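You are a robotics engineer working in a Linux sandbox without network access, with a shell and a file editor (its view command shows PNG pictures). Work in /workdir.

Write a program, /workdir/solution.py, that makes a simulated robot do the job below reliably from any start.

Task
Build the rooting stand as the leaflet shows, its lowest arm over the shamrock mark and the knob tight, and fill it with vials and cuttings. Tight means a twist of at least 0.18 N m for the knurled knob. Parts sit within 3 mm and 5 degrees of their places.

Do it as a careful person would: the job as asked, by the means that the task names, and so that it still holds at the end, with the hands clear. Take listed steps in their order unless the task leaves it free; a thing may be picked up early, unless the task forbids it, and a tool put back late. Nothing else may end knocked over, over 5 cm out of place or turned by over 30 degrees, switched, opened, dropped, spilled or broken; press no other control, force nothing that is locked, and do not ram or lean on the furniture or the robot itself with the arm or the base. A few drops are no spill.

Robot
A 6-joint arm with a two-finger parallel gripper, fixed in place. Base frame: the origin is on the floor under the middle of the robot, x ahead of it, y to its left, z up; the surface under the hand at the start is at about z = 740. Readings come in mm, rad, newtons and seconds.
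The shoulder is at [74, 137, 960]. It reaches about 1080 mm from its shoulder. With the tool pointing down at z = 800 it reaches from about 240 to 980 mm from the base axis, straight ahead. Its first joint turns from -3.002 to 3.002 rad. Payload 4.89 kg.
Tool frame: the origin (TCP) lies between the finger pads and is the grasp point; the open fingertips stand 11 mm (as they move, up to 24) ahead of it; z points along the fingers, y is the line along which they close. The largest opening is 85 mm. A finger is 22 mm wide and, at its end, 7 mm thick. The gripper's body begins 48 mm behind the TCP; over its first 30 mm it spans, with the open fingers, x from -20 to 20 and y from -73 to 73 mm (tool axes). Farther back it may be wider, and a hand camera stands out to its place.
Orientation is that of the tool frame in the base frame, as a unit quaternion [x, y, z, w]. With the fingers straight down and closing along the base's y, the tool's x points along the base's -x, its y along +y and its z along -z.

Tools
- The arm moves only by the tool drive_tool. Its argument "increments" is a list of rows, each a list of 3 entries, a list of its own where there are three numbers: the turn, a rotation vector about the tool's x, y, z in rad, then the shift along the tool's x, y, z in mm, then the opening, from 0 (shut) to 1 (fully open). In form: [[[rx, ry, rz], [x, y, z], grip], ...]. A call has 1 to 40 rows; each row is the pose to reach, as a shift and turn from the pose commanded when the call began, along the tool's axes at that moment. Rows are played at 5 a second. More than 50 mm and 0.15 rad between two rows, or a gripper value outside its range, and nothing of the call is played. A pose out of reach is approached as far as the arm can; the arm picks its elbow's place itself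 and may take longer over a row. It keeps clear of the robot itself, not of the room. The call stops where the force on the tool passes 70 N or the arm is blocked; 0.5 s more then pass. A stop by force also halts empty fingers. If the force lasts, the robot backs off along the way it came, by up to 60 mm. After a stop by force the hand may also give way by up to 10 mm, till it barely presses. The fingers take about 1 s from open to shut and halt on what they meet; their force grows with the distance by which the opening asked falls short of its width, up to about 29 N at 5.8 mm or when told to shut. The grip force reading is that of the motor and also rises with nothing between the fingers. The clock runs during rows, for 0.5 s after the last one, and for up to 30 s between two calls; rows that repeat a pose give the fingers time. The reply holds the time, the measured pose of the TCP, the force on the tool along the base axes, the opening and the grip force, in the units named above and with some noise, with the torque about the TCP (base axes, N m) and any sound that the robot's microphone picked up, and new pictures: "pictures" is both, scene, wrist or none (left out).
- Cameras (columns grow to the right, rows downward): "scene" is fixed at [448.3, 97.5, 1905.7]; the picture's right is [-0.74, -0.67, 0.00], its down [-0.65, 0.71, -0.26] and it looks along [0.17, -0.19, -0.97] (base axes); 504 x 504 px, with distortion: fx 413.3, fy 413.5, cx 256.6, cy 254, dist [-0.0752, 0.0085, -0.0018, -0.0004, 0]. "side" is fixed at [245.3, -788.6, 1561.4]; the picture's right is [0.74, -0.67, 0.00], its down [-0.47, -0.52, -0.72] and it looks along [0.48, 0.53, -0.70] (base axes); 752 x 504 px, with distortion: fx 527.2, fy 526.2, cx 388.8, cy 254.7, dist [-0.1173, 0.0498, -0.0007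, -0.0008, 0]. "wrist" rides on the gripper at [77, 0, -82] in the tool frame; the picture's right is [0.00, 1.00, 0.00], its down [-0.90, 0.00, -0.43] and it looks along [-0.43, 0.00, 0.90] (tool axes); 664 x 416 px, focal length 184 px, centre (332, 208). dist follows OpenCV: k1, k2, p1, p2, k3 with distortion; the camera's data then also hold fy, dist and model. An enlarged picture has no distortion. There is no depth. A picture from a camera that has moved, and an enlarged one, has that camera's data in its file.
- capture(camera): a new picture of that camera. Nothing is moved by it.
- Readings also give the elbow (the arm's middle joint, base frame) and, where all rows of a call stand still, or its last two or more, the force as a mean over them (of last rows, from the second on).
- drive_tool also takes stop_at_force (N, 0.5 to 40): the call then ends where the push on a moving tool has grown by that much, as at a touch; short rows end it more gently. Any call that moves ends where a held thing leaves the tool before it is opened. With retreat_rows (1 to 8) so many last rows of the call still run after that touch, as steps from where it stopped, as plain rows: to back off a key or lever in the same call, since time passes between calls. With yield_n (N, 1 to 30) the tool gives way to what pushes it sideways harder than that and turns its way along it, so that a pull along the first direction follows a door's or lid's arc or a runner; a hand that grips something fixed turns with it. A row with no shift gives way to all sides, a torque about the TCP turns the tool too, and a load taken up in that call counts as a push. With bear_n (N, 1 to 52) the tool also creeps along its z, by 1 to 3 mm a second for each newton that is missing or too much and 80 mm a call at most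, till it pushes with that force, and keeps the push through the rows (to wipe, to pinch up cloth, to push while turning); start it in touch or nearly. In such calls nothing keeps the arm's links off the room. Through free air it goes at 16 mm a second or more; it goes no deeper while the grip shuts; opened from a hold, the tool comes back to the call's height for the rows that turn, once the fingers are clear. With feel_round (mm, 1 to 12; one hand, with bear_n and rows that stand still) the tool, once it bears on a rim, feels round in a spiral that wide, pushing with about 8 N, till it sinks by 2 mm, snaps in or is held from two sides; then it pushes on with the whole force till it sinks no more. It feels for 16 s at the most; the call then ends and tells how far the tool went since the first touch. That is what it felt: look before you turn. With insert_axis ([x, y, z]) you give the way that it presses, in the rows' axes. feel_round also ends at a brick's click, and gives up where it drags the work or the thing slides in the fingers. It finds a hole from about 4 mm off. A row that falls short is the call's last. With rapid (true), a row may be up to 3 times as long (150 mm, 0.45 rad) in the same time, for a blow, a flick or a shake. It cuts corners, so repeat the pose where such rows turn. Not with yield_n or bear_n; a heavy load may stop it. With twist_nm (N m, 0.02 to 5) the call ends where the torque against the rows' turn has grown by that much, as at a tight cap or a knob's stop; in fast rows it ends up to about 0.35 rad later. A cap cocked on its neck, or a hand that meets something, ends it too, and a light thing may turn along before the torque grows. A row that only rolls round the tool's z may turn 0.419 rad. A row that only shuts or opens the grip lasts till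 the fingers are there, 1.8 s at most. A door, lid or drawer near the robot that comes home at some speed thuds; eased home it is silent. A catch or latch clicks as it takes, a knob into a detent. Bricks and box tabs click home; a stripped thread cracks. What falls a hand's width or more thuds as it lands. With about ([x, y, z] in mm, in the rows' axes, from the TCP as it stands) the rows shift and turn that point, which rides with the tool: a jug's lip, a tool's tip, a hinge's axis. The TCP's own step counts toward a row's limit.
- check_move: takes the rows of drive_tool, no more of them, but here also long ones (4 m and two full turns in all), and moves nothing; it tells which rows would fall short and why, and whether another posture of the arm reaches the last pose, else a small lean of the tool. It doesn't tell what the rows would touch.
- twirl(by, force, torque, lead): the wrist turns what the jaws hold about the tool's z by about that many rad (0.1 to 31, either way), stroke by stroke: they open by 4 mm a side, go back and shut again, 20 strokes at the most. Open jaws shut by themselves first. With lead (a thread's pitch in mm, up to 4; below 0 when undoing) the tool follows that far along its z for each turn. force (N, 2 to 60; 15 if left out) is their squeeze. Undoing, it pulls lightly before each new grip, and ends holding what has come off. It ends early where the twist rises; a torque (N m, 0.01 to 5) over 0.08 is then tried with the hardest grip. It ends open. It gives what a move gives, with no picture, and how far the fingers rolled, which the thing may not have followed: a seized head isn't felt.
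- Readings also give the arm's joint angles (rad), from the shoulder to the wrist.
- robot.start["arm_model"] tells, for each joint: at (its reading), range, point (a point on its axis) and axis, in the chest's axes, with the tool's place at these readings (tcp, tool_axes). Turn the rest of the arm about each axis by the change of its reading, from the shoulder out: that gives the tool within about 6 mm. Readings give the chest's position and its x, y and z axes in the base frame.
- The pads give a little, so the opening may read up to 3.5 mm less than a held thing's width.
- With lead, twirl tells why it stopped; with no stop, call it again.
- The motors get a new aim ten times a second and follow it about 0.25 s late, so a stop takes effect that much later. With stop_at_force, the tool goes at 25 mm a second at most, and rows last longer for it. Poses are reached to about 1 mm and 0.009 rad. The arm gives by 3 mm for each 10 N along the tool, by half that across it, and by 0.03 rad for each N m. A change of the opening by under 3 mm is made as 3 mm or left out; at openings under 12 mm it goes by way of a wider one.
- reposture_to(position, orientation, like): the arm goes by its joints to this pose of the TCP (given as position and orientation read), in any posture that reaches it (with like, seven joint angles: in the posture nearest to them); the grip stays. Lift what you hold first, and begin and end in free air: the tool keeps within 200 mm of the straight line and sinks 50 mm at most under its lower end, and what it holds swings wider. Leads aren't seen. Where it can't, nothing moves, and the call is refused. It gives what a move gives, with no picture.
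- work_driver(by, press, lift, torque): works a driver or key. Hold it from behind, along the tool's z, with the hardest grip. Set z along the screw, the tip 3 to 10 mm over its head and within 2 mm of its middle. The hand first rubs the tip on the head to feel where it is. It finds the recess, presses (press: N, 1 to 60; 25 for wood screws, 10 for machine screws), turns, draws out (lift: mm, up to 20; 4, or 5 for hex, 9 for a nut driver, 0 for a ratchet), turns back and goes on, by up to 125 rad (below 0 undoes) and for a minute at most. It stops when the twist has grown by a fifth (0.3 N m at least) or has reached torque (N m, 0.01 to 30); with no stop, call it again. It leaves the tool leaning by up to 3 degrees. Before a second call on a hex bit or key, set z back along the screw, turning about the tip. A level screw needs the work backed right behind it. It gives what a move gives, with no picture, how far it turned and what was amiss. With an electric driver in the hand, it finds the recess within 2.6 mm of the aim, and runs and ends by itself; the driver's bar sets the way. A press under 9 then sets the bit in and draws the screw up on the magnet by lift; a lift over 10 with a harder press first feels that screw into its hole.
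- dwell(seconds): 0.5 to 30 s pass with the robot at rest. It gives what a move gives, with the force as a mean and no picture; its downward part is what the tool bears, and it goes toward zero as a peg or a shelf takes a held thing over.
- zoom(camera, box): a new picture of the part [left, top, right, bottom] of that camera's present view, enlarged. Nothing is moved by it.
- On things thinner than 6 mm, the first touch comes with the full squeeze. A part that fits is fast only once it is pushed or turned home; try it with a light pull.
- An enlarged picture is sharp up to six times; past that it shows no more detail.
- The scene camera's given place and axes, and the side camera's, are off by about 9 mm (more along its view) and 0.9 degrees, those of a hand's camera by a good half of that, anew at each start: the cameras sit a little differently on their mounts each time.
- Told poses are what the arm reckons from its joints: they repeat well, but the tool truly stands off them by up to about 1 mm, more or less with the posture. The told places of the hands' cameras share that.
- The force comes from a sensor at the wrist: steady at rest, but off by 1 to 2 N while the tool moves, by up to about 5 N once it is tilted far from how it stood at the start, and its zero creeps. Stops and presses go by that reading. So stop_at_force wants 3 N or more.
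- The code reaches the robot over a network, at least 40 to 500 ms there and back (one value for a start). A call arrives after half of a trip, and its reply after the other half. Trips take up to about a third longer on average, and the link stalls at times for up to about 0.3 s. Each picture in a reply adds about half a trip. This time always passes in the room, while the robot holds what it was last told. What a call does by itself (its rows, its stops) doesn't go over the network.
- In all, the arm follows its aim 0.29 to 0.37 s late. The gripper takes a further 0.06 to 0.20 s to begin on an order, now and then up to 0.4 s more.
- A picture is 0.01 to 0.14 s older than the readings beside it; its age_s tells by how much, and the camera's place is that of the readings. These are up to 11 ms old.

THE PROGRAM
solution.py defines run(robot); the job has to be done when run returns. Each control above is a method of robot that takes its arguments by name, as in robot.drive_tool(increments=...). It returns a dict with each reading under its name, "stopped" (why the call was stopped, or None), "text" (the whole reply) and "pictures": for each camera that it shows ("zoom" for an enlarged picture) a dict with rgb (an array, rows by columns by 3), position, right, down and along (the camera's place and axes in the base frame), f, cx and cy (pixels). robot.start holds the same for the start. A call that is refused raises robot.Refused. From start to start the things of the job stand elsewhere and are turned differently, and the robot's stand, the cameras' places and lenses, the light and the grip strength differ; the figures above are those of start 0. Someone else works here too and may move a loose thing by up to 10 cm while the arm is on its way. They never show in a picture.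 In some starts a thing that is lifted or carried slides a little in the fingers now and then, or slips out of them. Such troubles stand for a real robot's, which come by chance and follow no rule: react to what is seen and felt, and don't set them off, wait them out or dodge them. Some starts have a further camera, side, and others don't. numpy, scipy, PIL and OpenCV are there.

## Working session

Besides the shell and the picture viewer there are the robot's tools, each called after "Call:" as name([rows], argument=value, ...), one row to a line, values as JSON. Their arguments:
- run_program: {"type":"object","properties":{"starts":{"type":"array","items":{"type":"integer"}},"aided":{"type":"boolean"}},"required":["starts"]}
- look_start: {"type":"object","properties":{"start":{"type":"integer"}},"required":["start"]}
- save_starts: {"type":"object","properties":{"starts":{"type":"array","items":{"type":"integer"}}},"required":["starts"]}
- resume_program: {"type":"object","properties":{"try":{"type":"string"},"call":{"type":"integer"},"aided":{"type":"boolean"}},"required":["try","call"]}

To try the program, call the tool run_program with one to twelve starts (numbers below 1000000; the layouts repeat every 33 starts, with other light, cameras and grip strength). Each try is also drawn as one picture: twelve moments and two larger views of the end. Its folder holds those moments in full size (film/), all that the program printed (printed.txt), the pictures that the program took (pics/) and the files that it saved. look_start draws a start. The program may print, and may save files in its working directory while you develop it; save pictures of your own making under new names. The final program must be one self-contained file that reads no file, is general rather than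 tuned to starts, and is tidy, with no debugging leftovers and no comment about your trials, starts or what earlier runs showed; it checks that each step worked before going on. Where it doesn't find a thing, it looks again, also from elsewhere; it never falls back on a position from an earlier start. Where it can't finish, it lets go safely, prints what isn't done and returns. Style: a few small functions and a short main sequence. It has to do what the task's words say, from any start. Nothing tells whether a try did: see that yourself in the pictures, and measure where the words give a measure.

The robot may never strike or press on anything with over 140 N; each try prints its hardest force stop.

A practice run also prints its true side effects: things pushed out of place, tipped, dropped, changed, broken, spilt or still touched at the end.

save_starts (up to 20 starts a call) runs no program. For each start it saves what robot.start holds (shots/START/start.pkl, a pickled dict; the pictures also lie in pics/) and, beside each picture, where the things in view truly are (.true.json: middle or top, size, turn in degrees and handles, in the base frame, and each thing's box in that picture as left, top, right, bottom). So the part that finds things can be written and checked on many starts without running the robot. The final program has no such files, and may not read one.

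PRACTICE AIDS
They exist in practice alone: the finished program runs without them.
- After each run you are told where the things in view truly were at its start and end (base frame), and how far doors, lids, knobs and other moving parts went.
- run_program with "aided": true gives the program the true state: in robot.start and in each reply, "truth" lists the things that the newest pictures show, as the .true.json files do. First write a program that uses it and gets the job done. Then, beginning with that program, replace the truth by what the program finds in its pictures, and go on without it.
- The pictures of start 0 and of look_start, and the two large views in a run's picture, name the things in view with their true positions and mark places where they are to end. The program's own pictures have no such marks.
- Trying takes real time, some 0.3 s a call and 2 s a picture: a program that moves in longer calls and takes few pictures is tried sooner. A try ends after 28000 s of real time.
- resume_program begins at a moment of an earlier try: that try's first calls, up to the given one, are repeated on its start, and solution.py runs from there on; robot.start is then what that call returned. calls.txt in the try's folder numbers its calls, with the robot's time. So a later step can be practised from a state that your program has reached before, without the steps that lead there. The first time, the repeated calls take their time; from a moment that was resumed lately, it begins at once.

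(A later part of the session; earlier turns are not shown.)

```bash
cd /workdir; cat dev/p5_hand.py
```

```text
# ---------------------------------------------------------------- moving

OPEN = 85.0
SPARE = 14.0    # how much wider than a thing the fingers open


class Setback(Exception):
    """A step went wrong in a way that a fresh look and another try may mend."""


class Blocked(Setback):
    """The hand did not get where it was sent."""


class Unfinished(Exception):
    """The job cannot be finished."""


def line(start, end, step):
    """Poses on the straight way to end, no more than step mm apart."""
    move = unscrew(inv(start) @ end)
    count = int(max(norm(move[:3]) / step, norm(move[3:]) * 330 / step)) + 1
    return [start @ screw(move * k / count) for k in range(1, count + 1)]


def hand_spheres(opening):
    """The hand as spheres (x, y, z, radius) in the tool frame, with a little to spare except at the pads."""
    tip, half = fingertip(opening), opening / 2
    finger = [(x, half + 3.5, tip - back, 3.5) for x in (-8, 0, 8) for back in (3, 9, 16, 23, 30)]
    finger += [(x, half + out, tip - back, 8) for x in (-7, 7) for out, back in ((8, 30), (9, 40), (17, 44), (24, 52))]
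    finger += [(x, half * share + 12, tip * share - 77 + 32 * share, 9) for x in (-12, 12) for share in (0.3, 0.6, 0.85)]
    finger += [(0, 0.6 * half + 38, 0.5 * tip - 58, 16), (0, 58, -70 - half / 3, 16), (0, 36, -82, 22)]
    body = [(0, 0, z, 42) for z in (-105, -130, -155)] + [(0, 0, z, 57) for z in (-190, -228, -262)]
    body += [(80, 0, -90, 25), (52, 0, -106, 22)] + [(-47, y, z, 20) for y in (-8, 8) for z in (-77, -103)]
    return np.array(finger + [(x, -y, z, r) for x, y, z, r in finger] + body)


FOREARM = np.array([(0, -3, z, 64) for z in range(-375, 0, 25)] + [(0, y, 0, 80) for y in (0, 50)]
                   + [(0, y, -392, 84) for y in (0, 70, 140)])
WRIST = np.array([(-15, 0, 0, 66), (25, 0, 0, 66), (60, 0, 0, 58), (0, -40, 0, 68)])


class Hand:
    """The robot's controls in terms of tool poses.

    The load is the held thing, posed in the tool frame; it is slack if it has slid off the pads and hangs on the fingers.
    Lost is a thing that has left the fingers, where it did so.
    """

    def __init__(self, robot):
        self.robot, self.arm, self.camera = robot, Kinematics(robot.start), Camera()
        self.opening, self.load, self.slack, self.lost = OPEN, None, False, None
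        self.note(robot.start)

    def note(self, reply):
        self.pose = screw(np.r_[reply["position"], Rotation.from_quat(reply["orientation"]).as_rotvec()])
        self.width, self.squeeze = reply["width"], reply["finger_force"]
        self.force, self.twist = np.array(reply["force"]), reply["wrist_torque"][2]
        press = reply.get("text", "").partition("hardest press")[2][:40]  # dev
        if press != getattr(self, "press", ""): self.press = press; trace("PRESS", press); print("PRESS", press)  # dev
        return reply

    @property
    def held(self):
        """The load in the base frame, as a list of one thing or none."""
        return [Thing(self.load.kind, self.pose @ self.load.pose)] if self.load else []

    @property
    def span(self):
        return self.width if self.load else self.opening

    def drive(self, moves, **options):
        rows = [[move[3:].tolist(), move[:3].tolist(), self.opening / OPEN] for move in moves]
        try:
            return self.note(self.robot.drive_tool(increments=rows, **options))
        except self.robot.Refused as refusal:
            raise Blocked(f"a move was refused: {refusal}") from None

    def play(self, poses, **options):
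        """Drives through poses; returns why it was stopped, or None."""
        tolerance = 9
        for _ in range(20):
            moves = [unscrew(inv(self.pose) @ pose) for pose in poses[:40]]
            moves = moves[:1] + list(itertools.takewhile(lambda move: norm(move[3:]) < 2.5, moves[1:]))
            idle, reply = self.force, self.drive(moves, **options)
            misses = np.array([unscrew(inv(pose) @ self.pose) for pose in poses[:len(moves)]])
            miss, alarm = misses[-1], "left the tool" in str(reply["stopped"])
            trace("  play", len(moves), *options.values(), reply["position"], "miss", miss[:3], np.degrees(miss[3:]), "F", self.force, "T", reply["wrist_torque"], "w", self.width, self.squeeze, "t", reply["clock"], reply["stopped"] or "", reply.get("sound") or "")  # dev
            if self.load and self.load.kind not in CUTTINGS and self.width < self.opening + 2:
                self.unload()
                raise Setback("it slipped out")
            if self.load and alarm:
                self.measure_load()
                nearest = norm(misses * (1, 1, 1, 330, 330, 330), axis=1).argmin()
                poses = [*line(self.pose, poses[nearest], 30), *poses[nearest + 1:]]
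            elif reply["stopped"]:
                return reply["stopped"]
            elif norm(miss[:3]) < 4 and norm(miss[3:]) < 0.03:
                poses = poses[len(moves):]
                if not len(poses):
                    return None
            elif norm(self.force - idle) > 8:
                self.drive([miss * min(1, 0.3 * norm(self.force - idle) / norm(miss[:3]), 0.1 / norm(miss[3:]))] * 2)
                break
            elif norm(miss[:3]) < tolerance:
                poses, tolerance = poses[len(moves) - 1:], 0
            else:
                break
        trace("SHORT", reply["text"].split("chest axes")[-1][50:].replace("\n", " | "))  # dev
        return "fell short"

    def glide(self, path):
        if self.play([*path, path[-1], path[-1]]):
            raise Blocked("the way was blocked")

    def move(self, *poses, step=30):
        """Straight moves through free air."""
        self.glide([pose for start, end in zip((self.pose, *poses), poses) for pose in line(start, end, step)])

    def feel(self, pose, step, force):
        """A straight move that ends at a touch; returns whether it did."""
        return bool(self.play(line(self.pose, pose, step), stop_at_force=force))

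    def unload(self):
        """Gives up the load; the fingers open with the next move."""
        self.lost, self.load, self.opening = self.held[0], None, min(self.opening + 9 + SPARE, OPEN)

    def set_fingers(self, opening):
        self.opening = opening
        for _ in range(3):
            before = self.width
            self.play([self.pose] * 3)
            if abs(self.width - before) < 1:
                break

    def mean_squeeze(self):
        return np.mean([self.note(self.robot.dwell(seconds=0.5))["finger_force"] for _ in range(6)])

    def pinch(self, width):
        """Closes on something soft, a little further each time, until it is just felt; else opens again.

        Fingers that halt on their way clamp hard, so they stop just short of it and make their smallest step from there.
        """
        wide = self.opening
        for near in width + np.array((1.5, 1, 0.5, 0, 0, -0.5)):
            if wide > near + 7:
                self.set_fingers(near + 3.5)
            self.set_fingers(near)
            b = self.width, self.squeeze  # dev
            self.set_fingers(self.width - 2.4)
            trace("pinch", near, b, self.width, self.squeeze)  # dev
            if self.mean_squeeze() > 0.4:
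                self.opening = max(self.opening, self.width)
                return
            self.set_fingers(wide)

    def measure_load(self, views=()):
        """Corrects the held thing's pose in the fingers, where it may have slid or swung."""
        views, (start,) = views or [self.shoot(self.pose[:3, 3], 30, True)], self.held

        def refit(pose, slack, reaches):
            return fit(Thing(start.kind, pose), views, slack, reaches=reaches, held=True)

        best = refit(start.pose, (2, 0.3, 2, 0.5, 2 if start.kind in CUTTINGS else 0.8, 0.5), (3, 2, 1))
        narrow = best.support  # dev
        if best.support < (0.8 if start.kind in CUTTINGS else 0.6):
            guesses = [refit(shift(z=-drop) @ self.pose @ turn("y", swing) @ self.load.pose, (5, 0.5, 5, 2, 12, 2), (8, 4, 2, 1))
                       for drop, swing in ((0, 0), (7, 0), (0, -15), (0, 15), (0, -30), (0, 30))]
            rival = max(guesses, key=lambda guess: guess.support)
            best = rival if rival.support > max(best.support + 0.12, 0.55) else best
        change = unscrew(inv(self.pose) @ best.pose @ inv(self.load.pose))  # dev
        trace("load", narrow, best.support, (inv(self.pose) @ best.pose - self.load.pose)[:3, 3], np.degrees(change[3:]))  # dev
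        doubtful = best.support < 0.5 or norm(best.middle - start.middle) > 8
        self.slack = self.squeeze < 0.6 and self.mean_squeeze() < 0.25
        trace("SLACK", doubtful, shows_leaves(views[-1:], start)) if self.slack else 0  # dev
        if self.slack and doubtful and not shows_leaves(views[-1:], start):
            self.unload()
            raise Setback("the fingers are empty")
        if best.support > 0.3:
            self.load.pose = inv(self.pose) @ best.pose

    def sees(self, tool, points, screens):
        """The share of some points that the camera would see from a tool pose, past the gripper and its load."""
        view = View(self.robot.start["pictures"]["wrist"], self.camera, tool, self.span)
        return unhidden(view, points, [*screens, *(Thing(load.kind, tool @ self.load.pose) for load in self.held)]).mean()

    def shoot(self, centre=None, radius=None, fingers=False):
        """A view of a ball of some radius and perhaps of what the fingers hold, or else of all that lies ahead."""
        box, size = np.array([132.0, 0, 532, 250]), np.array([664, 416])
        if centre is not None:
            corners, focal = [], self.robot.start["pictures"]["wrist"]["f"]
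            for middle, reach in [(centre, radius)] + [(apply(self.pose, 14 * UP)[0], 38)] * fingers:
                local = apply(inv(self.pose @ self.camera.mount), middle)[0]
                depth = max(local[2], 1)
                corners += [focal * (local[:2] + side * reach * norm(local) / depth) / depth for side in (-1, 1)]
            half = size / 2 * np.clip((np.ptp(corners, axis=0) / size).max(), 1 / 6, 1)
            middle = np.clip((np.min(corners, 0) + np.max(corners, 0) + size) / 2, half, size - half)
            box = np.r_[middle - half, middle + half]
        picture = self.robot.zoom(camera="wrist", box=box.tolist())["pictures"]["zoom"]
        keep(picture, self)  # dev
        return View(picture, self.camera, self.pose, self.width)


class Room:
    """The free room among some things and the arm's own links, above a floor."""

    def __init__(self, arm, things, floor):
        self.arm, self.floor = arm, floor
        self.tree = cKDTree(np.vstack([np.zeros((1, 3))] + [thing.cloud for thing in things]), 32, balanced_tree=False)

    def gaps(self, tools, opening, load=None):
        """For tool poses: the least gap (negative where blocked or out of reach), and how awkward each is."""
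        angles, hand = self.arm.joints(tools), hand_spheres(opening)
        if load is not None:
            points = np.unique((load.cloud / 8).round(), axis=0) * 8
            hand = np.vstack([hand, np.insert(points, 3, 5, axis=1)])
        heights = tools[:, 2, :3] @ hand[:, :3].T + tools[:, 2, 3:] - hand[:, 3] - self.floor
        least, cost = np.where(np.isnan(angles[:, 0]), -99, heights.min(1)), np.zeros(len(tools))
        free = least > -2
        if free.any():
            parts = (FOREARM, WRIST, hand)
            centres = np.hstack([apply(frame, part[:, :3]) for frame, part in zip(self.arm.frames(angles[free]), parts)])
            radii, gaps, own = np.vstack(parts)[:, 3], centres[..., 2] - self.floor, np.s_[:, -len(hand):]
            gaps[own] = np.minimum(gaps[own], self.arm.own_gaps(angles[free], centres[own]))
            for group, reach in ((radii < 10, 32), (radii >= 10, 110)):
                gaps[:, group] = np.minimum(gaps[:, group], self.tree.query(centres[:, group], distance_upper_bound=reach)[0])
            least[free] = (gaps - radii).min(1)
            crowding = np.clip(1 - (gaps - radii) / np.clip(2 * radii, 5, 30), 0, 2) ** 3
            cost[free] = crowding.sum(1) + 2 * self.arm.strain(angles[free])
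        return least, cost

    def cost(self, stages, gap):
        """How awkward tool poses are, summed over stages of (poses, opening); infinite where the gap is too small."""
        total = np.zeros(len(stages[0][0]))
        for tools, opening in stages:
            alive = np.isfinite(total)
            least, cost = self.gaps(tools[alive], opening)
            total[alive] += np.where(least > gap, cost / len(stages), np.inf)
        return total

    def swing(self, start, end, step):
        """Poses no more than step mm apart: straight on where that needs no turn, else as the joints would go."""
        ends = self.arm.joints(np.array([start, end]))
        straight = np.allclose(start[:3, :3], end[:3, :3]) and np.isfinite(self.arm.joints(np.array(line(start, end, 10)))).all()
        if straight or np.isnan(ends).any():
            return np.array(line(start, end, step))
        poses = self.arm.frames(np.linspace(*ends, 200))[2]
        moves = inv(poses[:-1]) @ poses[1:]
        way = np.maximum(norm(moves[:, :3, 3], axis=1), 330 * Rotation.from_matrix(moves[:, :3, :3]).magnitude())
        way = np.r_[0, np.cumsum(way + 1e-9)]
        shares = np.interp(np.linspace(0, way[-1], int(way[-1] / step) + 2), way, np.linspace(0, 1, 200))[1:]
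        return self.arm.frames(ends[0] + np.outer(shares, ends[1] - ends[0]))[2]

    def through(self, stops, step):
        return np.vstack([stops[:1], *(self.swing(a, b, step) for a, b in zip(stops, stops[1:]) if not np.allclose(a, b))])

    def lifted(self, pose, height):
        """A pose raised to a height, straight up if the arm can reach that."""
        rise, inward = max(height - pose[2, 3], 0), (self.arm.shoulder - pose[:3, 3]) * (1, 1, 0)
        options = [shift(*rise * UP + share * inward) @ pose for share in (0, 0.05, -0.1, 0.1, -0.2, 0.2, 0.3)]
        return next((option for option in options if not np.isnan(self.arm.joints(option)).any()), pose)

    def route(self, start, end, opening, load, headroom):
        """A path from start to end: up, across above headroom and down, bent at random where that is too tight."""
        ends = np.array([start, end])
        end_gaps = self.gaps(ends, opening, load)[0]

        def rated(stops):
            path = self.through(stops, 10)
            gaps, away = self.gaps(path, opening, load)[0], norm(path[:, None, :3, 3] - ends[:, :3, 3], axis=2)
            lack = np.minimum(0.9 * end_gaps.clip(-6) - 1 + 0.1 * away, 25).min(1) - gaps
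            return (lack.clip(0, 45) ** 2).sum() + (headroom - stops[2:4, 2, 3]).clip(0).sum(), gaps.min(), stops

        best = (np.inf,)
        for trial in range(300):
            if trial < 8:
                stops = np.array([start, start, *(self.lifted(pose, headroom + 50 * trial) for pose in ends), end, end])
            else:
                stops, size = best[2].copy(), CHANCE.choice((12, 30, 70))
                stops[CHANCE.integers(1, 5)] @= screw(CHANCE.normal(size=6) * np.repeat((size, size / 400), 3))
            best = min(best, rated(stops), key=lambda rating: rating[0])
            if best[0] <= trial / 2:
                break
        trace("  route", trial, best[0], best[1], end_gaps) if trial > 7 else 0  # dev
        if best[1] < min(end_gaps.min() - 1.5, 1):
            raise Blocked("there is no free way")
        return self.through(best[2], 45)
```

```bash
cd /workdir; cat dev/p6_bench.py
```

```text
# ---------------------------------------------------------------- keeping track of the table

LEAFLET_TOP = 260
SURE = 0.6      # the support above which a thing is surely there


class Bench:
    """What is known of the table: the stand (foot first), the loose things and the leaflet."""

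    def __init__(self, hand):
        self.hand, self.level, self.stand, self.loose, self.boards, self.failed = hand, 740.0, [], [], None, []
        scene = hand.robot.start["pictures"]["scene"]
        aim = scene["position"] + np.multiply(scene["along"], (self.level - scene["position"][2]) / scene["along"][2])
        self.facing = np.clip(bearing(aim - hand.arm.shoulder), -62, 62)
        self.centre, self.sways = self.polar(self.facing, 600, 0)[:3, 3], itertools.cycle((0, 9, -9, 20, -20))

    @property
    def things(self):
        return [*self.stand, *self.loose, *(self.boards or ())]

    @property
    def screens(self):
        return self.things + self.hand.held

    @property
    def firm(self):
        """The stand's parts that keep their shape and place; arms droop until the knob clamps them."""
        clamped = any(part.kind == "knob" for part in self.stand)
        return [part for part in self.stand if part.kind not in CUTTINGS and (clamped or part.kind != "arm")]

    def room(self, without=None):
        floor = self.level + (LEAFLET_TOP if self.boards is None else 0)
        return Room(self.hand.arm, [thing for thing in self.things if thing is not without], floor)

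    def neighbours(self, things):
        """The other parts and cuttings that lie close to some things, the nearest first."""
        around = Room(self.hand.arm, things, self.level).tree
        gaps = {other: around.query(other.cloud)[0].min() for other in self.loose if other.kind not in RACKS}
        return [other for other in sorted(gaps, key=gaps.get) if gaps[other] < 50 and other not in things]

    def distrust(self, tools):
        """A cost for tool poses near those that have failed."""
        total = np.zeros(len(tools))
        for pose in self.failed:
            near = norm(tools[:, :3, 3] - pose[:3, 3], axis=1) < 25
            total += 2.0 * near * ramp((tools[:, :3, :3] * pose[:3, :3]).sum((1, 2)), 2.8, 0.3)
        return total

    def polar(self, azimuth, radius, height):
        return shift(*self.hand.arm.shoulder[:2], self.level + height) @ turn("z", azimuth) @ shift(radius)

    def first_free(self, poses, gap=5):
        """The first of some poses at which the hand stands free, or None."""
        gaps = self.room().gaps(np.array(poses), self.hand.span, self.hand.load)[0]
        return poses[np.argmax(gaps > gap)] if gaps.max() > gap else None

    def vantage(self, options, points, gap, screens=()):
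        """Of some poses, each with a cost, the free one that best shows the points, or None."""
        options = sorted(options, key=lambda option: option[1] - 200 * self.hand.sees(option[0], points, screens))
        return self.first_free([pose for pose, _ in options], gap)

    def travel(self, pose):
        """Goes to a pose; a long way leads over whatever may have been put on the table meanwhile."""
        hand = self.hand
        hang = max([55] + [hand.pose[2, 3] - thing.cloud[:, 2].min() for thing in hand.held])
        tallest = SHAPES["foot" if len(self.stand) == 1 else "vial"].high[2]
        far = norm(pose[:2, 3] - hand.pose[:2, 3]) > 110
        hand.glide(self.room().route(hand.pose, pose, hand.span, hand.load, self.level + (tallest + hang + 20) * far))

    def visit(self, poses, *aim):
        """Views from those of the poses that can be reached."""
        views = []
        for pose in poses:
            if self.first_free([pose]) is not None:
                with contextlib.suppress(Blocked):
                    self.travel(pose)
                    views.append(self.hand.shoot(*aim))
        if not views:
            raise Setback("there is no place to look from")
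        return views

    def survey_views(self):
        """Views of the whole table, from other places each time."""
        facing = self.facing + next(self.sways)
        rings = ((480, 180, 0, (-51, -17, 17, 51)), (720, 180, -5, (46, 23, 0, -23, -46)),
                 (800, 20, 10, (-40, -20, 0, 20, 40)))
        return self.visit([self.polar(facing + azimuth, radius, 370) @ pointing(heading, tilt)
                           for radius, heading, tilt, azimuths in rings for azimuth in azimuths])

    def round_views(self, centre, distance, radius, count=6):
        """Views of a centre, with the camera aimed at it from several sides."""
        azimuth, poses = bearing(centre - self.hand.arm.shoulder), []
        for heading, tilts in ((60, (45, 60)), (90, (0, 25)), (135, (-5, -20)), (180, (0, -20)), (270, (0, 25)), (300, (45, 60))):
            lenses = pointing(azimuth + heading, np.array(tilts)) @ self.hand.camera.mount
            lenses[:, :3, 3] = centre - distance * lenses[:, :3, 2]
            poses.append(self.first_free(lenses @ inv(self.hand.camera.mount)))
        poses = [pose for pose in poses if pose is not None]
        return self.visit([poses[k] for k in np.unique(np.arange(count) * len(poses) // count) if poses], centre, radius)

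    def learn_grey(self, views, centre):
        points = centre + np.insert(np.stack(grid(*[np.arange(-250, 250, 8.0)] * 2), -1), 2, 0, axis=1)[None]
        self.hand.camera.grey = np.median(np.vstack([tint(view.sample(points))[view.shows(points)] for view in views]), 0)

    def get_bearings(self):
        """Finds the foot and the camera's true place, then maps everything."""
        hand = self.hand
        hand.set_fingers(OPEN)
        views = self.survey_views()
        self.learn_grey(views, self.centre)
        foot = find_foot(Patch(views, self.centre, 600, self.level))
        if foot is None:
            raise Setback("the foot is not to be seen")
        close = self.round_views(foot.middle, 335, 125)
        self.learn_grey(close, foot.pose[:3, 3])
        foot = find_foot(Patch(close, foot.middle, 220, self.level)) or foot
        for some in (close, close + views):
            calibrate(hand.camera, foot, some)
        fit(foot, close, (3, 3, 1, 0.01, 0.01, 3), reaches=(2, 1))
        trace("calibrated", foot.support, foot.pose[:3, 3], unscrew(inv(Camera().mount) @ hand.camera.mount), "facing", self.facing)  # dev
        if foot.support < 0.65:
            raise Setback("the foot's pictures do not agree")
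        self.level, self.stand = foot.pose[2, 3], [foot]
        self.boards = [board for board in [find_leaflet(views + close, self.level)] if board]
        self.map(views + close, self.centre, 720)
        self.spots = self.inner_spots()

    def inner_spots(self):
        """Places well inside the area over which the things are spread, and so far from the table's edges."""
        corners = np.vstack([self.stand[0].cloud, *(thing.middle for thing in self.things if thing.support > SURE)])
        sides = ConvexHull(corners[:, :2]).equations
        spots = self.centre + np.stack(grid(*[np.arange(-720, 720, 30.0)] * 2, [0]), -1)
        depth = -(spots[:, :2] @ sides[:, :2].T + sides[:, 2]).max(1)
        return np.insert(spots[depth > 0.25 * depth.max(), :2], 2, self.level, axis=1)

    def missing(self, kind):
        """How many things of a kind are not surely accounted for."""
        sure = [*self.stand, *self.hand.held, *(thing for thing in self.loose if thing.support > SURE)]
        return COUNTS[kind] - sum(thing.kind == kind for thing in sure)

    def map(self, views, centre, radius):
        """Replaces what is known of the loose things within a square."""
        self.loose = [thing for thing in self.loose if abs(thing.middle - centre)[:2].max() > radius - 50
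                      or thing.kind in RACKS and radius < 500 and self.is_there([thing], views)]
        patch = Patch(views, centre, radius, self.level, self.boards)
        for kinds, guess in ((RACKS, guess_resting), (PARTS, guess_resting), (CUTTINGS, guess_cuttings)):
            self.loose += confirm([thing for kind in kinds for thing in guess(kind, patch)], patch, self.things, 0.45)
        for heights, kind in itertools.product((range(8, 70, 12), range(70, 220, 14)), COUNTS):
            if self.missing(kind) > 0:
                guesses = (guess_cuttings if kind in CUTTINGS else guess_fallen)(kind, patch, heights, self.things)
                self.loose += confirm(guesses, patch, self.things, SURE)[:self.missing(kind)]
        self.loose = [thing for thing in self.loose
                      if thing.kind in RACKS or thing.support > SURE or self.missing(thing.kind) > 0]
        trace("map", [(thing.kind, thing.middle.round(), round(thing.support, 2)) for thing in self.things if abs(thing.middle - centre)[:2].max() < radius])  # dev

    def is_there(self, parts, views):
        """False if the views show that a thing, made of these parts, has gone from its place."""
        sure = np.hstack([measure(part, view, set(self.screens) - {part}, 2.5)[3] for part in parts for view in views])
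        return len(sure) < 30 or sure.mean() > 0.35

    def stand_is_there(self, views):
        return self.is_there([part for part in self.stand if part.kind in ("foot", "arm")], views)

    def rescan(self, centre):
        """Looks anew at what lies around a place."""
        centre = np.r_[centre[:2], self.level]
        views = self.round_views(centre, 380, 230, 4)
        if not self.stand_is_there(views):
            self.find_stand()
        self.map(views, centre, 210)

    def survey(self):
        """Looks anew at the whole table."""
        views = self.survey_views()
        if not self.stand_is_there(views):
            self.find_stand()
        self.map(views, self.centre, 720)

    def find_stand(self):
        """Finds the stand after it has been moved."""
        views = self.round_views(self.stand[0].middle, 400, 210)
        foot = find_foot(Patch(views, self.stand[0].middle, 260, self.level, self.hand.held), self.stand)
        if foot is None or foot.support < 0.5:
            raise Setback("the stand is not to be seen")
        move = foot.pose @ inv(self.stand[0].pose)
        trace("stand moved", foot.support, foot.pose[:3, 3], unscrew(inv(self.stand[0].pose) @ foot.pose))  # dev
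        for part in self.stand:
            part.pose = move @ part.pose

    def check_stand(self, unmoved):
        """Unless the stand is in place, finds it and calls for a new plan."""
        if not unmoved:
            self.find_stand()
            raise Setback("the stand has been moved")

    def refit_stand(self, views):
        """Corrects small errors in the stand's pose; tells whether it then matches the views."""
        (foot, *firm), before = self.firm, self.stand[0].pose
        fit(foot, views, (3, 3, 0.3, 0.01, 0.01, 0.7), self.screens, (6, 3, 2, 1), firm)
        for part in set(self.stand[1:]) - set(firm):
            part.pose = foot.pose @ inv(before) @ part.pose
        trace("stand", foot.support, unscrew(inv(before) @ foot.pose)[:3], np.degrees(unscrew(inv(before) @ foot.pose)[5]))  # dev
        return foot.support > 0.18
```

```bash
cd /workdir; cat dev/p7_plan.py
```

```text
# ---------------------------------------------------------------- choosing grips

BACK = 45.0     # how far from a thing the hand stands before and after gripping it
DETOUR = 12.0   # the cost of putting a thing down for another grip


def pad_chord(grip, width, wall):
    """How much of the wall's line of contact is sure to lie on the pads."""
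    heights = np.arange(wall[0], wall[1], 0.25)
    lines = np.stack(np.broadcast_arrays(np.array([[-1.0], [1.0]]), 0, heights), -1)
    x, _, z = np.moveaxis(apply(inv(grip), lines), -1, 0)
    return 0.25 * ((abs(x) < 11) & (z < fingertip(width)) & (z > fingertip(width) - 36)).all(0).sum()


def upside_down(kind):
    return shift(z=SHAPES[kind].high[2]) @ turn("x", 180)


def arm_spots(by_faces):
    """Where the fingers may close on an arm's edges or faces, and at what cost."""
    if not by_faces:
        return [(shift(place), place / 40) for place in range(0, 61, 15)]
    return [(shift(place, 0, 6) @ turn("x", roll) @ shift(z=-17.8), abs(place - 36) / 20)
            for place in (20, 36, 52) for roll in (-90, 90)]


class Hold:
    """The grips for a kind of thing as tool poses in its frame, the best first.

    The pads close across width on the wall between two heights, their lowest corner at one of the given heights.
    Righting grips serve only to lay a fallen thing anew: an arm on its edge, or anything else that is upside down.
    """

    def __init__(self, kind, width, wall, heights, best_tilts, spare=SPARE, righting=False):
        self.width, self.opening, self.shut, self.righting, options = width, width + spare, width - 9, righting, []
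        self.spins = turn("z", np.arange(0, 360, 360 if kind == "arm" else 12))
        for tilt, height, depth in itertools.product(range(-126, 127, 9), heights, (0, -3, -6, 4)):
            side = 1 if tilt >= 0 else -1
            corner = shift(side * (min(0.23 * (abs(tilt) - 48), 9) + depth), 0, height)
            grip = corner @ pointing(0, tilt) @ shift(11 * side, 0, -fingertip(width))
            chord, cost = pad_chord(grip, width, wall), abs(np.subtract(best_tilts, tilt)).min() / 50
            if kind == "arm" and depth == 0:
                options += [(spot @ turn("z", way) @ grip, cost + extra) for spot, extra in arm_spots(righting) for way in (0, 180)]
            elif kind != "arm" and chord >= 3:
                cost += 8 / min(chord, 12) + ((depth / 3) ** 2 if kind in CUTTINGS else abs(depth) / 8)
                options.append((upside_down(kind) @ grip if righting else grip, cost))
        grips, costs = map(np.array, zip(*options))
        spheres = hand_spheres(width)
        squeeze = spheres[:, 3] - cKDTree(SHAPES[kind].cloud).query(apply(grips, spheres[:, :3]))[0]
        costs += np.clip(squeeze - 0.7, 0, None).sum(1) / 3
        self.grips, self.costs = grips[np.argsort(costs)], np.sort(costs)


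GRIPS = {"collar": (44, (0, 8.5), [1.5], [54]), "washer": (31.6, (1, 8), [1.5], [45]),
         "spacer": (28, (1, 15), [3], [50]), "sleeve": (28, (1, 39), [14, 24], [54]),
         "knob": (31.6, (0, 17), [6], [0]), "arm": (35.6, (0, 12), [1.5], [45]), "vial": (30, (60, 72), [62], [0]),
         "spider": (26, (0, 13.5), [2], [-72, 85]), "purple": (26, (0, 13.5), [2], [-72, 85])}
RIGHTING_GRIPS = {"collar": (44, (3.5, 12), [2], [54]), "knob": (31.6, (6, 23), [7], [54]),
                  "arm": (12, (0, 35.6), [18], [0]), "vial": (30, (0, 12), [2], [54])}
HOLDS = {kind: Hold(kind, *grip) for kind, grip in GRIPS.items()}
REVERSIBLE = ("sleeve", "spacer", "washer", "arm")


class Step:
    """A thing to put on the stand: its seat on an earlier step's thing, and how far above the seat it comes free."""

    def __init__(self, kind, host, seat, way):
        self.kind, self.host, self.seat, self.way = kind, host, seat, way
        self.thing, self.tries, self.searches = None, 0, 0

    @property
    def target(self):
        return self.host.thing.pose @ self.seat


def raised(poses, height):
    return shift(z=height) @ poses


def backed(poses, way=BACK):
    return poses @ shift(z=-way)


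def frames_of(thing):
    """The poses that describe a thing equally well; the first spin has the y axis level."""
    poses = [thing.pose]
    if thing.kind in REVERSIBLE and thing.pose[2, 2] < 0.7:
        poses.append(thing.pose @ upside_down(thing.kind))
    if thing.kind != "arm":
        poses = [pose @ turn("z", bearing(pose[2, :2])) for pose in poses]
    return np.vstack([pose @ HOLDS[thing.kind].spins for pose in poses])


def holds_for(kind):
    """The usual grips, then those of last resort."""
    yield HOLDS[kind]
    yield Hold(kind, *GRIPS[kind], spare=6)
    if kind in RIGHTING_GRIPS:
        yield Hold(kind, *RIGHTING_GRIPS[kind], righting=True)


def pick_costs(bench, room, tools, width, opening, gap=0.3):
    stages = [(tools, width)] + [(backed(tools, way), opening) for way in (0, 20, BACK)]
    return room.cost(stages + [(raised(tools, height), width) for height in (20, BACK)], gap) + bench.distrust(tools)


def place_costs(bench, room, step, tools, gap=0.3):
    width = HOLDS[step.kind].width
    stages = [(raised(tools, height), width) for height in np.linspace(0, step.way + 15, 3 + int(step.way / 40))]
    costs = room.cost(stages + [(backed(tools, way), width + SPARE) for way in (0, 20, BACK)], gap)
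    if step.kind == "knob":
        costs[(norm(tools[:, :2, 3] - step.target[:2, 3], axis=1) > 2.5) | (tools[:, 2, 2] > -0.997)] = np.inf
    return costs + bench.distrust(tools)


def pairs(frames, grips):
    return (frames[:, None] @ grips).reshape(-1, 4, 4)


def choose_pick(bench, things, hold, step):
    """The thing, frame and grip of the best way to take one of some things, for a step or for none."""
    room, best, placing = bench.room(), (np.inf, None, None, None), np.zeros(1)
    rooms = [bench.room(without=thing) for thing in things]
    for first in range(0, len(hold.grips), 10):
        grips, costs = hold.grips[first:first + 10], hold.costs[first:first + 10]
        if costs[0] + 1 > best[0]:
            break
        if step:
            placing = place_costs(bench, room, step, pairs(step.target @ hold.spins, grips)).reshape(-1, len(grips)).min(0)
        for thing, around in zip(things, rooms):
            frames = frames_of(thing)
            totals = pick_costs(bench, around, pairs(frames, grips), hold.width, hold.opening).reshape(-1, len(grips))
            totals += costs + np.minimum(placing, DETOUR) + 20 * max(0.7 - thing.support, 0)
            i, j = np.unravel_index(totals.argmin(), totals.shape)
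            if totals[i, j] < best[0]:
                best = (totals[i, j], thing, frames[i], grips[j])
                note = (thing.kind, thing.middle.round(), "cost", best[0], "grip", costs[j], "place", placing[j % len(placing)], "tilt", round(bearing([-grips[j, 2, 2], grips[j, 2, 0]])), "at", grips[j, :3, 3].round())  # dev
    if best[1]: trace("choice", *note)  # dev
    return best[1:]


def choose_pull(bench, thing):
    """A tool pose with the shut fingertips on a low thing's top, and the pose to pull it to."""
    room, outward = bench.room(without=thing), bearing(thing.middle - bench.hand.arm.shoulder)
    body = apply(thing.pose, thing.shape.solids[0].filling(8))
    top = body[body[:, 2] > body[:, 2].max() - 1]
    if top[0, 2] > bench.level + 35:
        return None, None
    spots = 0.8 * (top - top.mean(0))
    k, heading, tilt = grid(range(len(spots)), (-40, -20, 0, 20, 40), (45, 55, 65))
    tools = shift(*(top.mean(0) + spots[k]).T) @ pointing(outward + heading, tilt) @ shift(11, 0, -fingertip(0))
    costs = pick_costs(bench, room, tools, 0, 0) + norm(spots[k], axis=1) / 15
    for length, way in itertools.product((110, 60), outward + np.array((0, -25, 25, -50, 50, -80, 80))):
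        pull = turn("z", way) @ shift(-length) @ turn("z", -way)
        totals = costs + pick_costs(bench, room, pull @ tools, 0, 0)
        swept = body + np.linspace(0.3, 1, 6)[:, None, None] * pull[:3, 3]
        was_out, is_out = (norm((bench.spots - thing.middle - move)[:, :2], axis=1).min() for move in (0, pull[:3, 3]))
        if np.isfinite(totals.min()) and room.tree.query(swept)[0].min() > 8 and is_out < max(was_out, 30):
            return tools[totals.argmin()], pull @ tools[totals.argmin()]
    return None, None
```

```bash
cd /workdir; cat dev/p8_act.py dev/p9_job.py dev/main.py
```

```text
# ---------------------------------------------------------------- handling things

TIGHT = 0.18    # N m
PITCH = 2.0
# The tilts at which things are let go on the table, the best first; from a slant they settle upright.
LAYS = {**RESTS, "arm": (0, 55, -55), "collar": (0, 90, 180), "spider": (83,), "purple": (83,)}


def second_look(bench, thing, tool):
    """A pose above and behind a tool pose that shows a thing well and from another angle, or None."""
    def sight(pose):
        ray = thing.middle - (pose @ bench.hand.camera.mount)[:3, 3]
        return ray / norm(ray)

    options = []
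    for (rise, back), x, y in itertools.product(((80, 0), (50, 40), (0, 80), (0, 40)), (-70, 0), (-100, -50, 0, 50, 100)):
        pose = raised(tool @ shift(x, y, -back), rise)
        options.append((pose, -200 * min(norm(sight(pose) - sight(tool)), 0.45) - rise / 3))
    points = np.vstack([solid.corners for solid in thing.shape.solids if solid.crisp])
    return bench.vantage(options, apply(thing.pose, points[::3]), 20, set(bench.things) - {thing})


def home_in(bench, thing, grip, hold):
    """Brings the open hand in front of a loose thing, measuring its pose on the way."""
    hand, before, views = bench.hand, thing.middle, []
    hover = second_look(bench, thing, backed(thing.pose @ grip))
    near = [other for other in bench.loose if other.kind not in CUTTINGS and norm(other.middle - before) < 120]
    for stop, radius, reaches in ((hover, 120, (6, 3, 1)), (None, thing.shape.radius + 10, (4, 2, 1))):
        bench.travel(backed(thing.pose @ grip) if stop is None else stop)
        views.append(hand.shoot(thing.middle, radius))
        settle(thing, views, bench.things, bench.level, reaches)
        doubtful = [other for other in {thing, *near} if not in_place(other, views[-1], bench.things)]
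        trace("homing", thing.support, thing not in doubtful, thing.middle - before, [other.kind for other in doubtful if not bench.is_there([other], views[-1:])])  # dev
        if (thing in doubtful or norm(thing.middle - before) > 8
                or not all(bench.is_there([other], views[-1:]) for other in doubtful)):
            bench.rescan(before)
            raise Setback("things are not where they were")
        if np.isinf(pick_costs(bench, bench.room(without=thing), thing.pose @ grip[None], hold.width, hold.opening, -0.7)):
            raise Setback("the grip is not free after all")
    if 180 in RESTS.get(thing.kind, ()):
        rival = Thing(thing.kind, thing.pose @ upside_down(thing.kind), thing.odd)
        if settle(rival, views, set(bench.things) - {thing}, bench.level, (6, 3, 1)).support > thing.support + 0.04:
            thing.pose = rival.pose
            raise Setback("it lies the other way up")


def lift(bench):
    """Raises the gripped thing, first drawing it aside where the stand overhangs it."""
    hand = bench.hand
    stand, everything = (Room(hand.arm, things, bench.level - 50) for things in (bench.stand, bench.things))

    def tightness(aside, room):
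        path = np.array([*line(hand.pose, aside, 8), *line(aside, raised(aside, BACK), 8)])
        return ((-room.gaps(path, hand.width, hand.load)[0]).clip(0, 20) ** 2).sum() + norm(aside - hand.pose) / 2

    if tightness(hand.pose, stand) > 20:
        asides = [shift(*turn("z", way)[:2, 0] * length, 4) @ hand.pose for length in (0, 20, 40, 60) for way in range(0, 360, 30)]
        trace("aside", min(asides, key=lambda aside: tightness(aside, everything))[:3, 3] - hand.pose[:3, 3])  # dev
        hand.feel(min(asides, key=lambda aside: tightness(aside, everything)), 4, 8)
    hand.feel(raised(hand.pose, BACK), 5, 12)


def take(bench, things, hold, step=None):
    """Grips one of some loose things, for a step or to lay it down anew, and lifts it; tells whether a grip was free."""
    hand, (thing, frame, grip) = bench.hand, choose_pick(bench, things, hold, step)
    if thing is None:
        return False
    thing.pose, hand.opening = frame, hold.opening
    bench.failed.append(thing.pose @ grip)
    home_in(bench, thing, grip, hold)
    tool = thing.pose @ grip
    hand.move(backed(tool, 30))
    hand.feel(tool, 4, 5)
    arrived = norm(hand.pose[:3, 3] - tool[:3, 3]) < 3
    if arrived and thing.kind in CUTTINGS:
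        hand.pinch(hold.width)
    elif arrived:
        hand.set_fingers(hold.shut)
    if not -5.5 < hand.width - hold.width < 3:
        hand.set_fingers(hold.opening)
        hand.move(backed(hand.pose), step=10)
        bench.rescan(thing.middle)
        raise Setback("the grip missed")
    bench.loose.remove(thing)
    hand.load = Thing(thing.kind, inv(hand.pose) @ thing.pose)
    if step:
        step.tries = 2
    lift(bench)
    hand.measure_load()
    bench.failed.pop()
    return True


def draw_near(bench, thing):
    """Pulls a loose thing closer over the table; tells whether there was room for that."""
    hand, (start, end) = bench.hand, choose_pull(bench, thing)
    if start is None:
        return False
    bench.failed.append(start)
    hand.opening = 0.0
    bench.travel(raised(start, BACK))
    if bench.is_there([thing], [hand.shoot(thing.middle, thing.shape.radius + 20)]):
        hand.feel(raised(start, -7), 3, 4)
        pressed = max(hand.pose[2, 3] - start[2, 3] - 2.5, -7)
        hand.play(line(raised(start, pressed), raised(end, pressed), 5), stop_at_force=20)
        hand.move(raised(hand.pose, BACK), step=10)
    bench.rescan((thing.middle + hand.pose[:3, 3]) / 2)
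    return True


def fetch(bench, step):
    """Takes up a thing for a step. Where no grip is free, pulls it closer or takes up one that lies in its way."""
    wanted, step.tries = [thing for thing in bench.loose if thing.kind == step.kind], 0
    far = [thing for thing in wanted if norm((thing.middle - bench.hand.arm.shoulder)[:2]) > 950]
    if not (any(take(bench, wanted, hold, None if hold.righting else step) for hold in holds_for(step.kind))
            or any(draw_near(bench, thing) for thing in far)
            or any(take(bench, [other], HOLDS[other.kind]) for other in bench.neighbours(wanted))
            or any(draw_near(bench, thing) for thing in wanted)):
        step.searches += 1
        if step.searches > 5:
            raise Unfinished(f"no {step.kind} is to be seen or reached")
        bench.survey()
        raise Setback("none is to be seen or reached")


def let_go(hand):
    if hand.load:
        hand.unload()
    hand.set_fingers(hand.opening)
    hand.move(backed(hand.pose), step=10)


def put_down(bench):
    """Lays the held thing on a free spot within easy reach; a slack one is kept upright and let go just above it."""
    hand, room, kind = bench.hand, bench.room(), bench.hand.load.kind
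    clear, reach = room.tree.query(bench.spots)[0], norm(bench.spots - hand.arm.shoulder, axis=1)
    spots = bench.spots[np.argsort(abs(reach - 640) + norm(bench.spots - hand.pose[:3, 3], axis=1) / 8 - 3 * np.minimum(clear, 130))]
    frames, costs, (tilts, drops) = [], [], ((0,), (20, 50, 90)) if hand.slack else (LAYS[kind], (0, 4, 8))
    for (k, tilt), drop in itertools.product(enumerate(tilts), drops):
        spins = HOLDS[kind].spins if tilt % 180 else np.eye(4)[None]
        frames.append(pairs(pairs(shift(*spots[:42:6].T), turn("z", np.arange(0, 360, 30))),
                            raised(resting(kind, tilt), drop) @ spins))
        costs += [9 * k + drop] * len(frames[-1])
    frames = np.vstack(frames)
    gaps = room.tree.query(apply(frames, CHANCE.choice(SHAPES[kind].cloud, 40)))[0].min(1)
    costs = costs + ((60 - gaps).clip(0) / 25) ** 2
    costs += pick_costs(bench, room, frames @ inv(hand.load.pose), hand.width, hand.width + SPARE)
    trace("put down", kind, frames[costs.argmin()][:3, 3], costs.min())  # dev
    if np.isinf(costs.min()):
        raise Setback("there is no way to put it down")
    laid = Thing(kind, frames[costs.argmin()])
    tool, drop = laid.pose @ inv(hand.load.pose), laid.cloud[:, 2].min() - bench.level
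    bench.travel(raised(tool, BACK))
    hand.feel(raised(tool, np.clip(drop - 12, -12, 0)), 3, 4)
    let_go(hand)


def seating(bench, step):
    """The best tool pose that puts the held thing on its seat, or None."""
    tools = step.target @ HOLDS[step.kind].spins @ inv(bench.hand.load.pose)
    turning = 3 - (tools[:, :3, :3] * bench.hand.pose[:3, :3]).sum((1, 2))
    costs = place_costs(bench, bench.room(), step, tools, -1.9) + 0.1 * turning
    return tools[costs.argmin()] if np.isfinite(costs.min()) and not bench.hand.slack else None


def line_up(bench, step, tool):
    """Carries the held thing over its seat and measures both."""
    hand, foot, host = bench.hand, bench.stand[0], step.host.thing
    rise = max(part.cloud[:, 2].max() for part in bench.stand) + 20 - Thing(step.kind, step.target).cloud[:, 2].min()
    if rise > step.way + 35 and bench.first_free([raised(tool, rise)]) is not None:
        bench.travel(raised(tool, rise))
        bench.check_stand(bench.stand_is_there([hand.shoot(foot.middle, 130)]))
    entry, sides = apply(step.target, circle(12, step.way + SHAPES[step.kind].low[2])), []
    for side in (-45, 45):
        options = [(raised(tool, step.way + up) @ shift(0, side, -back), abs(up - 20) + back)
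                   for up in (-10, 20, 45, 70, 110) for back in (20, 60, 100)]
        sides.append(bench.vantage(options, entry, 15))
    sides = [pose for pose in sides if pose is not None] or [raised(tool, step.way + 30)]
    views = bench.visit(sides, entry.mean(0) - 30 * UP, 75, True)
    bench.check_stand(bench.stand_is_there(views) and bench.refit_stand(views))
    if host is not foot:
        before = host.pose  # dev
        fit(host, views, (1.5, 1.5, 0.5, 0.5, 0.5, 1.5), bench.screens, (3, 2, 1))
        trace("host", host.support, unscrew(inv(before) @ host.pose)[:3], np.degrees(unscrew(inv(before) @ host.pose)[3:]))  # dev
    hand.measure_load(views)


def slide_home(hand, tool, way):
    """Lowers the held thing to the pose that seats it, giving way to what it rubs on; tells whether it got there."""
    idle, aside, delicate = hand.force, np.zeros(3), hand.load.kind in CUTTINGS
    for force in (3.5, 3.5) if delicate else (5, 5, 7, 9, 11, 14, 17):
        height = hand.pose[2, 3] - tool[2, 3]
        stops = [(way + 4, 5), (max(min(height, way - 26), 6), 2), (6, 5), (1.7 if delicate else -2.5, 1.2)]
        path = [hand.pose]
        for end, pace in stops:
            if end < height:
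                path += line(path[-1], shift(*aside) @ raised(tool, end), pace)
        hand.play(path[1:], stop_at_force=force)
        trace("slid", hand.pose[:3, 3] - tool[:3, 3], hand.force - idle)  # dev
        if hand.pose[2, 3] - tool[2, 3] < (4 if delicate else 2):
            return True
        aside = (hand.pose[:3, 3] - tool[:3, 3] + 0.15 * (hand.force - idle)) * (1, 1, 0)
        hand.play([shift(*aside) @ raised(tool, hand.pose[2, 3] - tool[2, 3] + 1)] * 2)
    return hand.pose[2, 3] - tool[2, 3] < 4


def tighten(hand):
    """Turns the seated knob on, with a push that keeps the foot from turning along; returns the twist reached."""
    hand.move(hand.pose @ turn("z", -70))
    twists = [hand.twist]
    hand.set_fingers(HOLDS["knob"].shut)
    while len(twists) < 17 and twists[-1] - twists[0] < TIGHT + 0.08:
        hand.drive(np.outer((0.025, 0.05, 0.075, 0.075), np.eye(6)[5]), bear_n=8)
        twists.append(hand.twist)
    trace("tighten", twists, hand.force, hand.squeeze, hand.pose[:3, 3])  # dev
    print("twist", round(max(twists) - twists[0], 2), len(twists))  # dev
    hand.set_fingers(HOLDS["knob"].opening)
    return max(twists) - twists[0]


def screw_home(hand, tool, way):
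    """Sets the knob on the stud and turns it until it is tight; tells whether it got on."""
    hand.feel(raised(tool, way + 4), 4, 4)
    hand.feel(raised(tool, way - 8), 1, 4)
    if way - 3 < hand.pose[2, 3] - tool[2, 3] < way + 4:
        hand.drive(np.zeros((2, 6)), bear_n=8, feel_round=4)
        trace("felt round", hand.pose[:3, 3] - tool[:3, 3])  # dev
    if hand.pose[2, 3] - tool[2, 3] > way - 0.5:
        return False
    hand.unload()
    for _ in range(8):
        reply = hand.note(hand.robot.twirl(by=31, force=20, torque=0.08, lead=PITCH))
        trace("twirl", reply["text"].split("chest axes")[-1][50:].replace("\n", " | "), hand.pose[:3, 3] - tool[:3, 3])  # dev
        if "shut on nothing" in str(reply["stopped"]):
            let_go(hand)
            raise Setback("it fell off the stud")
        if reply["stopped"] and tighten(hand) > TIGHT + 0.04:
            return True
        if hand.pose[2, 3] < tool[2, 3] - 1:
            hand.move(raised(hand.pose, tool[2, 3] + 3 - hand.pose[2, 3]))
    let_go(hand)
    raise Unfinished("the knob does not get tight")


def deliver(bench, step):
    """Puts the held thing on its seat, or else down on the table for another grip."""
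    hand, tool = bench.hand, seating(bench, step) if step.tries else None
    if tool is not None:
        line_up(bench, step, tool)
        tool = seating(bench, step)
    if tool is None:
        return put_down(bench)
    step.tries -= 1
    bench.travel(raised(tool, step.way + 22))
    if not (screw_home if step.kind == "knob" else slide_home)(hand, tool, step.way):
        bench.failed.append(tool)
        hand.feel(raised(hand.pose, step.way + 25 - (hand.pose[2, 3] - tool[2, 3])), 5, 15)
        if not step.tries:
            bench.find_stand()
        raise Setback("it did not go home")
    let_go(hand)


def is_seated(bench, step, views):
    """Whether the views show the step's thing at its seat."""
    thing = fit(Thing(step.kind, step.target), views, (1.5, 1.5, 2, 3, 3, 3), set(bench.things) - {step.thing}, (4, 2, 1))
    off = unscrew(inv(step.target) @ thing.pose)
    trace("seated", step.kind, len(views), thing.support, off[:3], np.degrees(off[3:]))  # dev
    return thing.support > (0.2 if shows_leaves(views, thing) else 0.35) and norm(off[:3]) < 4


def account_for(bench, step):
    """Finds the thing that has left the fingers: on its seat, or else on the table."""
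    hand, seated = bench.hand, Thing(step.kind, step.target)
    aim = seated.middle, seated.shape.radius + 20
    if norm((hand.lost.middle - seated.middle)[:2]) < 25:
        if is_seated(bench, step, [hand.shoot(*aim)]):
            step.thing = seated
        else:
            bench.stand.append(seated)
            try:
                views = bench.round_views(seated.middle, 240, 70, 4)
            finally:
                bench.stand.remove(seated)
            step.thing = seated if is_seated(bench, step, views) else None
    if step.thing:
        bench.stand.append(seated)
    else:
        bench.rescan(hand.lost.middle)
    hand.lost = None


def do_step(bench, step):
    hand, trouble = bench.hand, "no grip suits its seat"
    for attempt in range(20):
        trace("STEP", len(bench.stand) - 1, step.kind, attempt)  # dev
        try:
            if not hand.load and not hand.lost:
                fetch(bench, step)
            if hand.load:
                deliver(bench, step)
            if hand.lost:
                account_for(bench, step)
        except Setback as setback:
            trouble = setback
            trace("SETBACK", trouble)  # dev
            print(len(bench.stand) - 1, step.kind, trouble)  # dev
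        if step.thing:
            return
    raise Unfinished(f"{step.kind}: {trouble}")


# ---------------------------------------------------------------- the job

# From the foot up: each part, the height of its seat over the table, and its turn from the shamrock.
STACK = (("collar", 26, 0), ("sleeve", 38, 0), ("arm", 78, 0), ("spacer", 90, 0), ("arm", 106, 90),
         ("spacer", 118, 0), ("arm", 134, 180), ("spacer", 146, 0), ("arm", 162, 270), ("washer", 174, 0),
         ("knob", 183, 0))


def leaflet_steps(foot):
    """The stack from the foot up, then a vial in each arm, then a cutting in each vial."""
    base = Step("foot", None, None, 0)
    base.thing = foot
    stack = [Step(kind, base, shift(z=height) @ turn("z", yaw), foot.shape.high[2] - height) for kind, height, yaw in STACK]
    vials = [Step("vial", arm, shift(75, 0, -48), 60) for arm in stack if arm.kind == "arm"]
    return stack + vials + [Step(kind, vial, shift(z=72), 33) for kind, vial in zip(CUTTINGS * 2, vials)]


def explore(bench):
    """Maps the table and returns the foot."""
    for _ in range(4):
        try:
            bench.get_bearings()
            return bench.stand[0]
        except Setback as setback:
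            trouble = setback
            trace("SETBACK", trouble)  # dev
    raise Unfinished(trouble)


def review(bench, steps):
    """Looks the filled stand over, and puts back any cutting that is no longer in place, and its vial."""
    views = bench.round_views(bench.stand[0].middle + 40 * UP, 330, 160)
    bench.refit_stand(views)
    for cutting in [step for step in steps if step.kind in CUTTINGS and not is_seated(bench, step, views)]:
        bench.stand = [part for part in bench.stand if part not in (cutting.thing, cutting.host.thing)]
        for step in (cutting.host, cutting):
            bench.hand.lost, step.thing = step.thing, None
            do_step(bench, step)


def withdraw(bench):
    """Lays down what is held and takes the hand clear of the table."""
    with contextlib.suppress(Setback):
        if bench.hand.load:
            put_down(bench)
    with contextlib.suppress(Setback):
        if bench.hand.load:
            let_go(bench.hand)
        bench.travel(bench.polar(bench.facing, 480, 420) @ pointing(180, 0))


def run(robot):
    global _BENCH  # dev
    bench, steps = Bench(Hand(robot)), []
    _BENCH = bench  # dev
    try:
        steps = leaflet_steps(explore(bench))
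        for step in steps:
            do_step(bench, step)
        review(bench, steps)
        print("The stand is built and filled.")
    except (Unfinished, Setback, robot.Refused) as reason:
        missing = ", ".join(step.kind for step in steps if not step.thing) or "the check of the stand"
        print(f"Stopped, as {reason}. Not done: {missing if steps else 'the whole job'}.")
    withdraw(bench)
```

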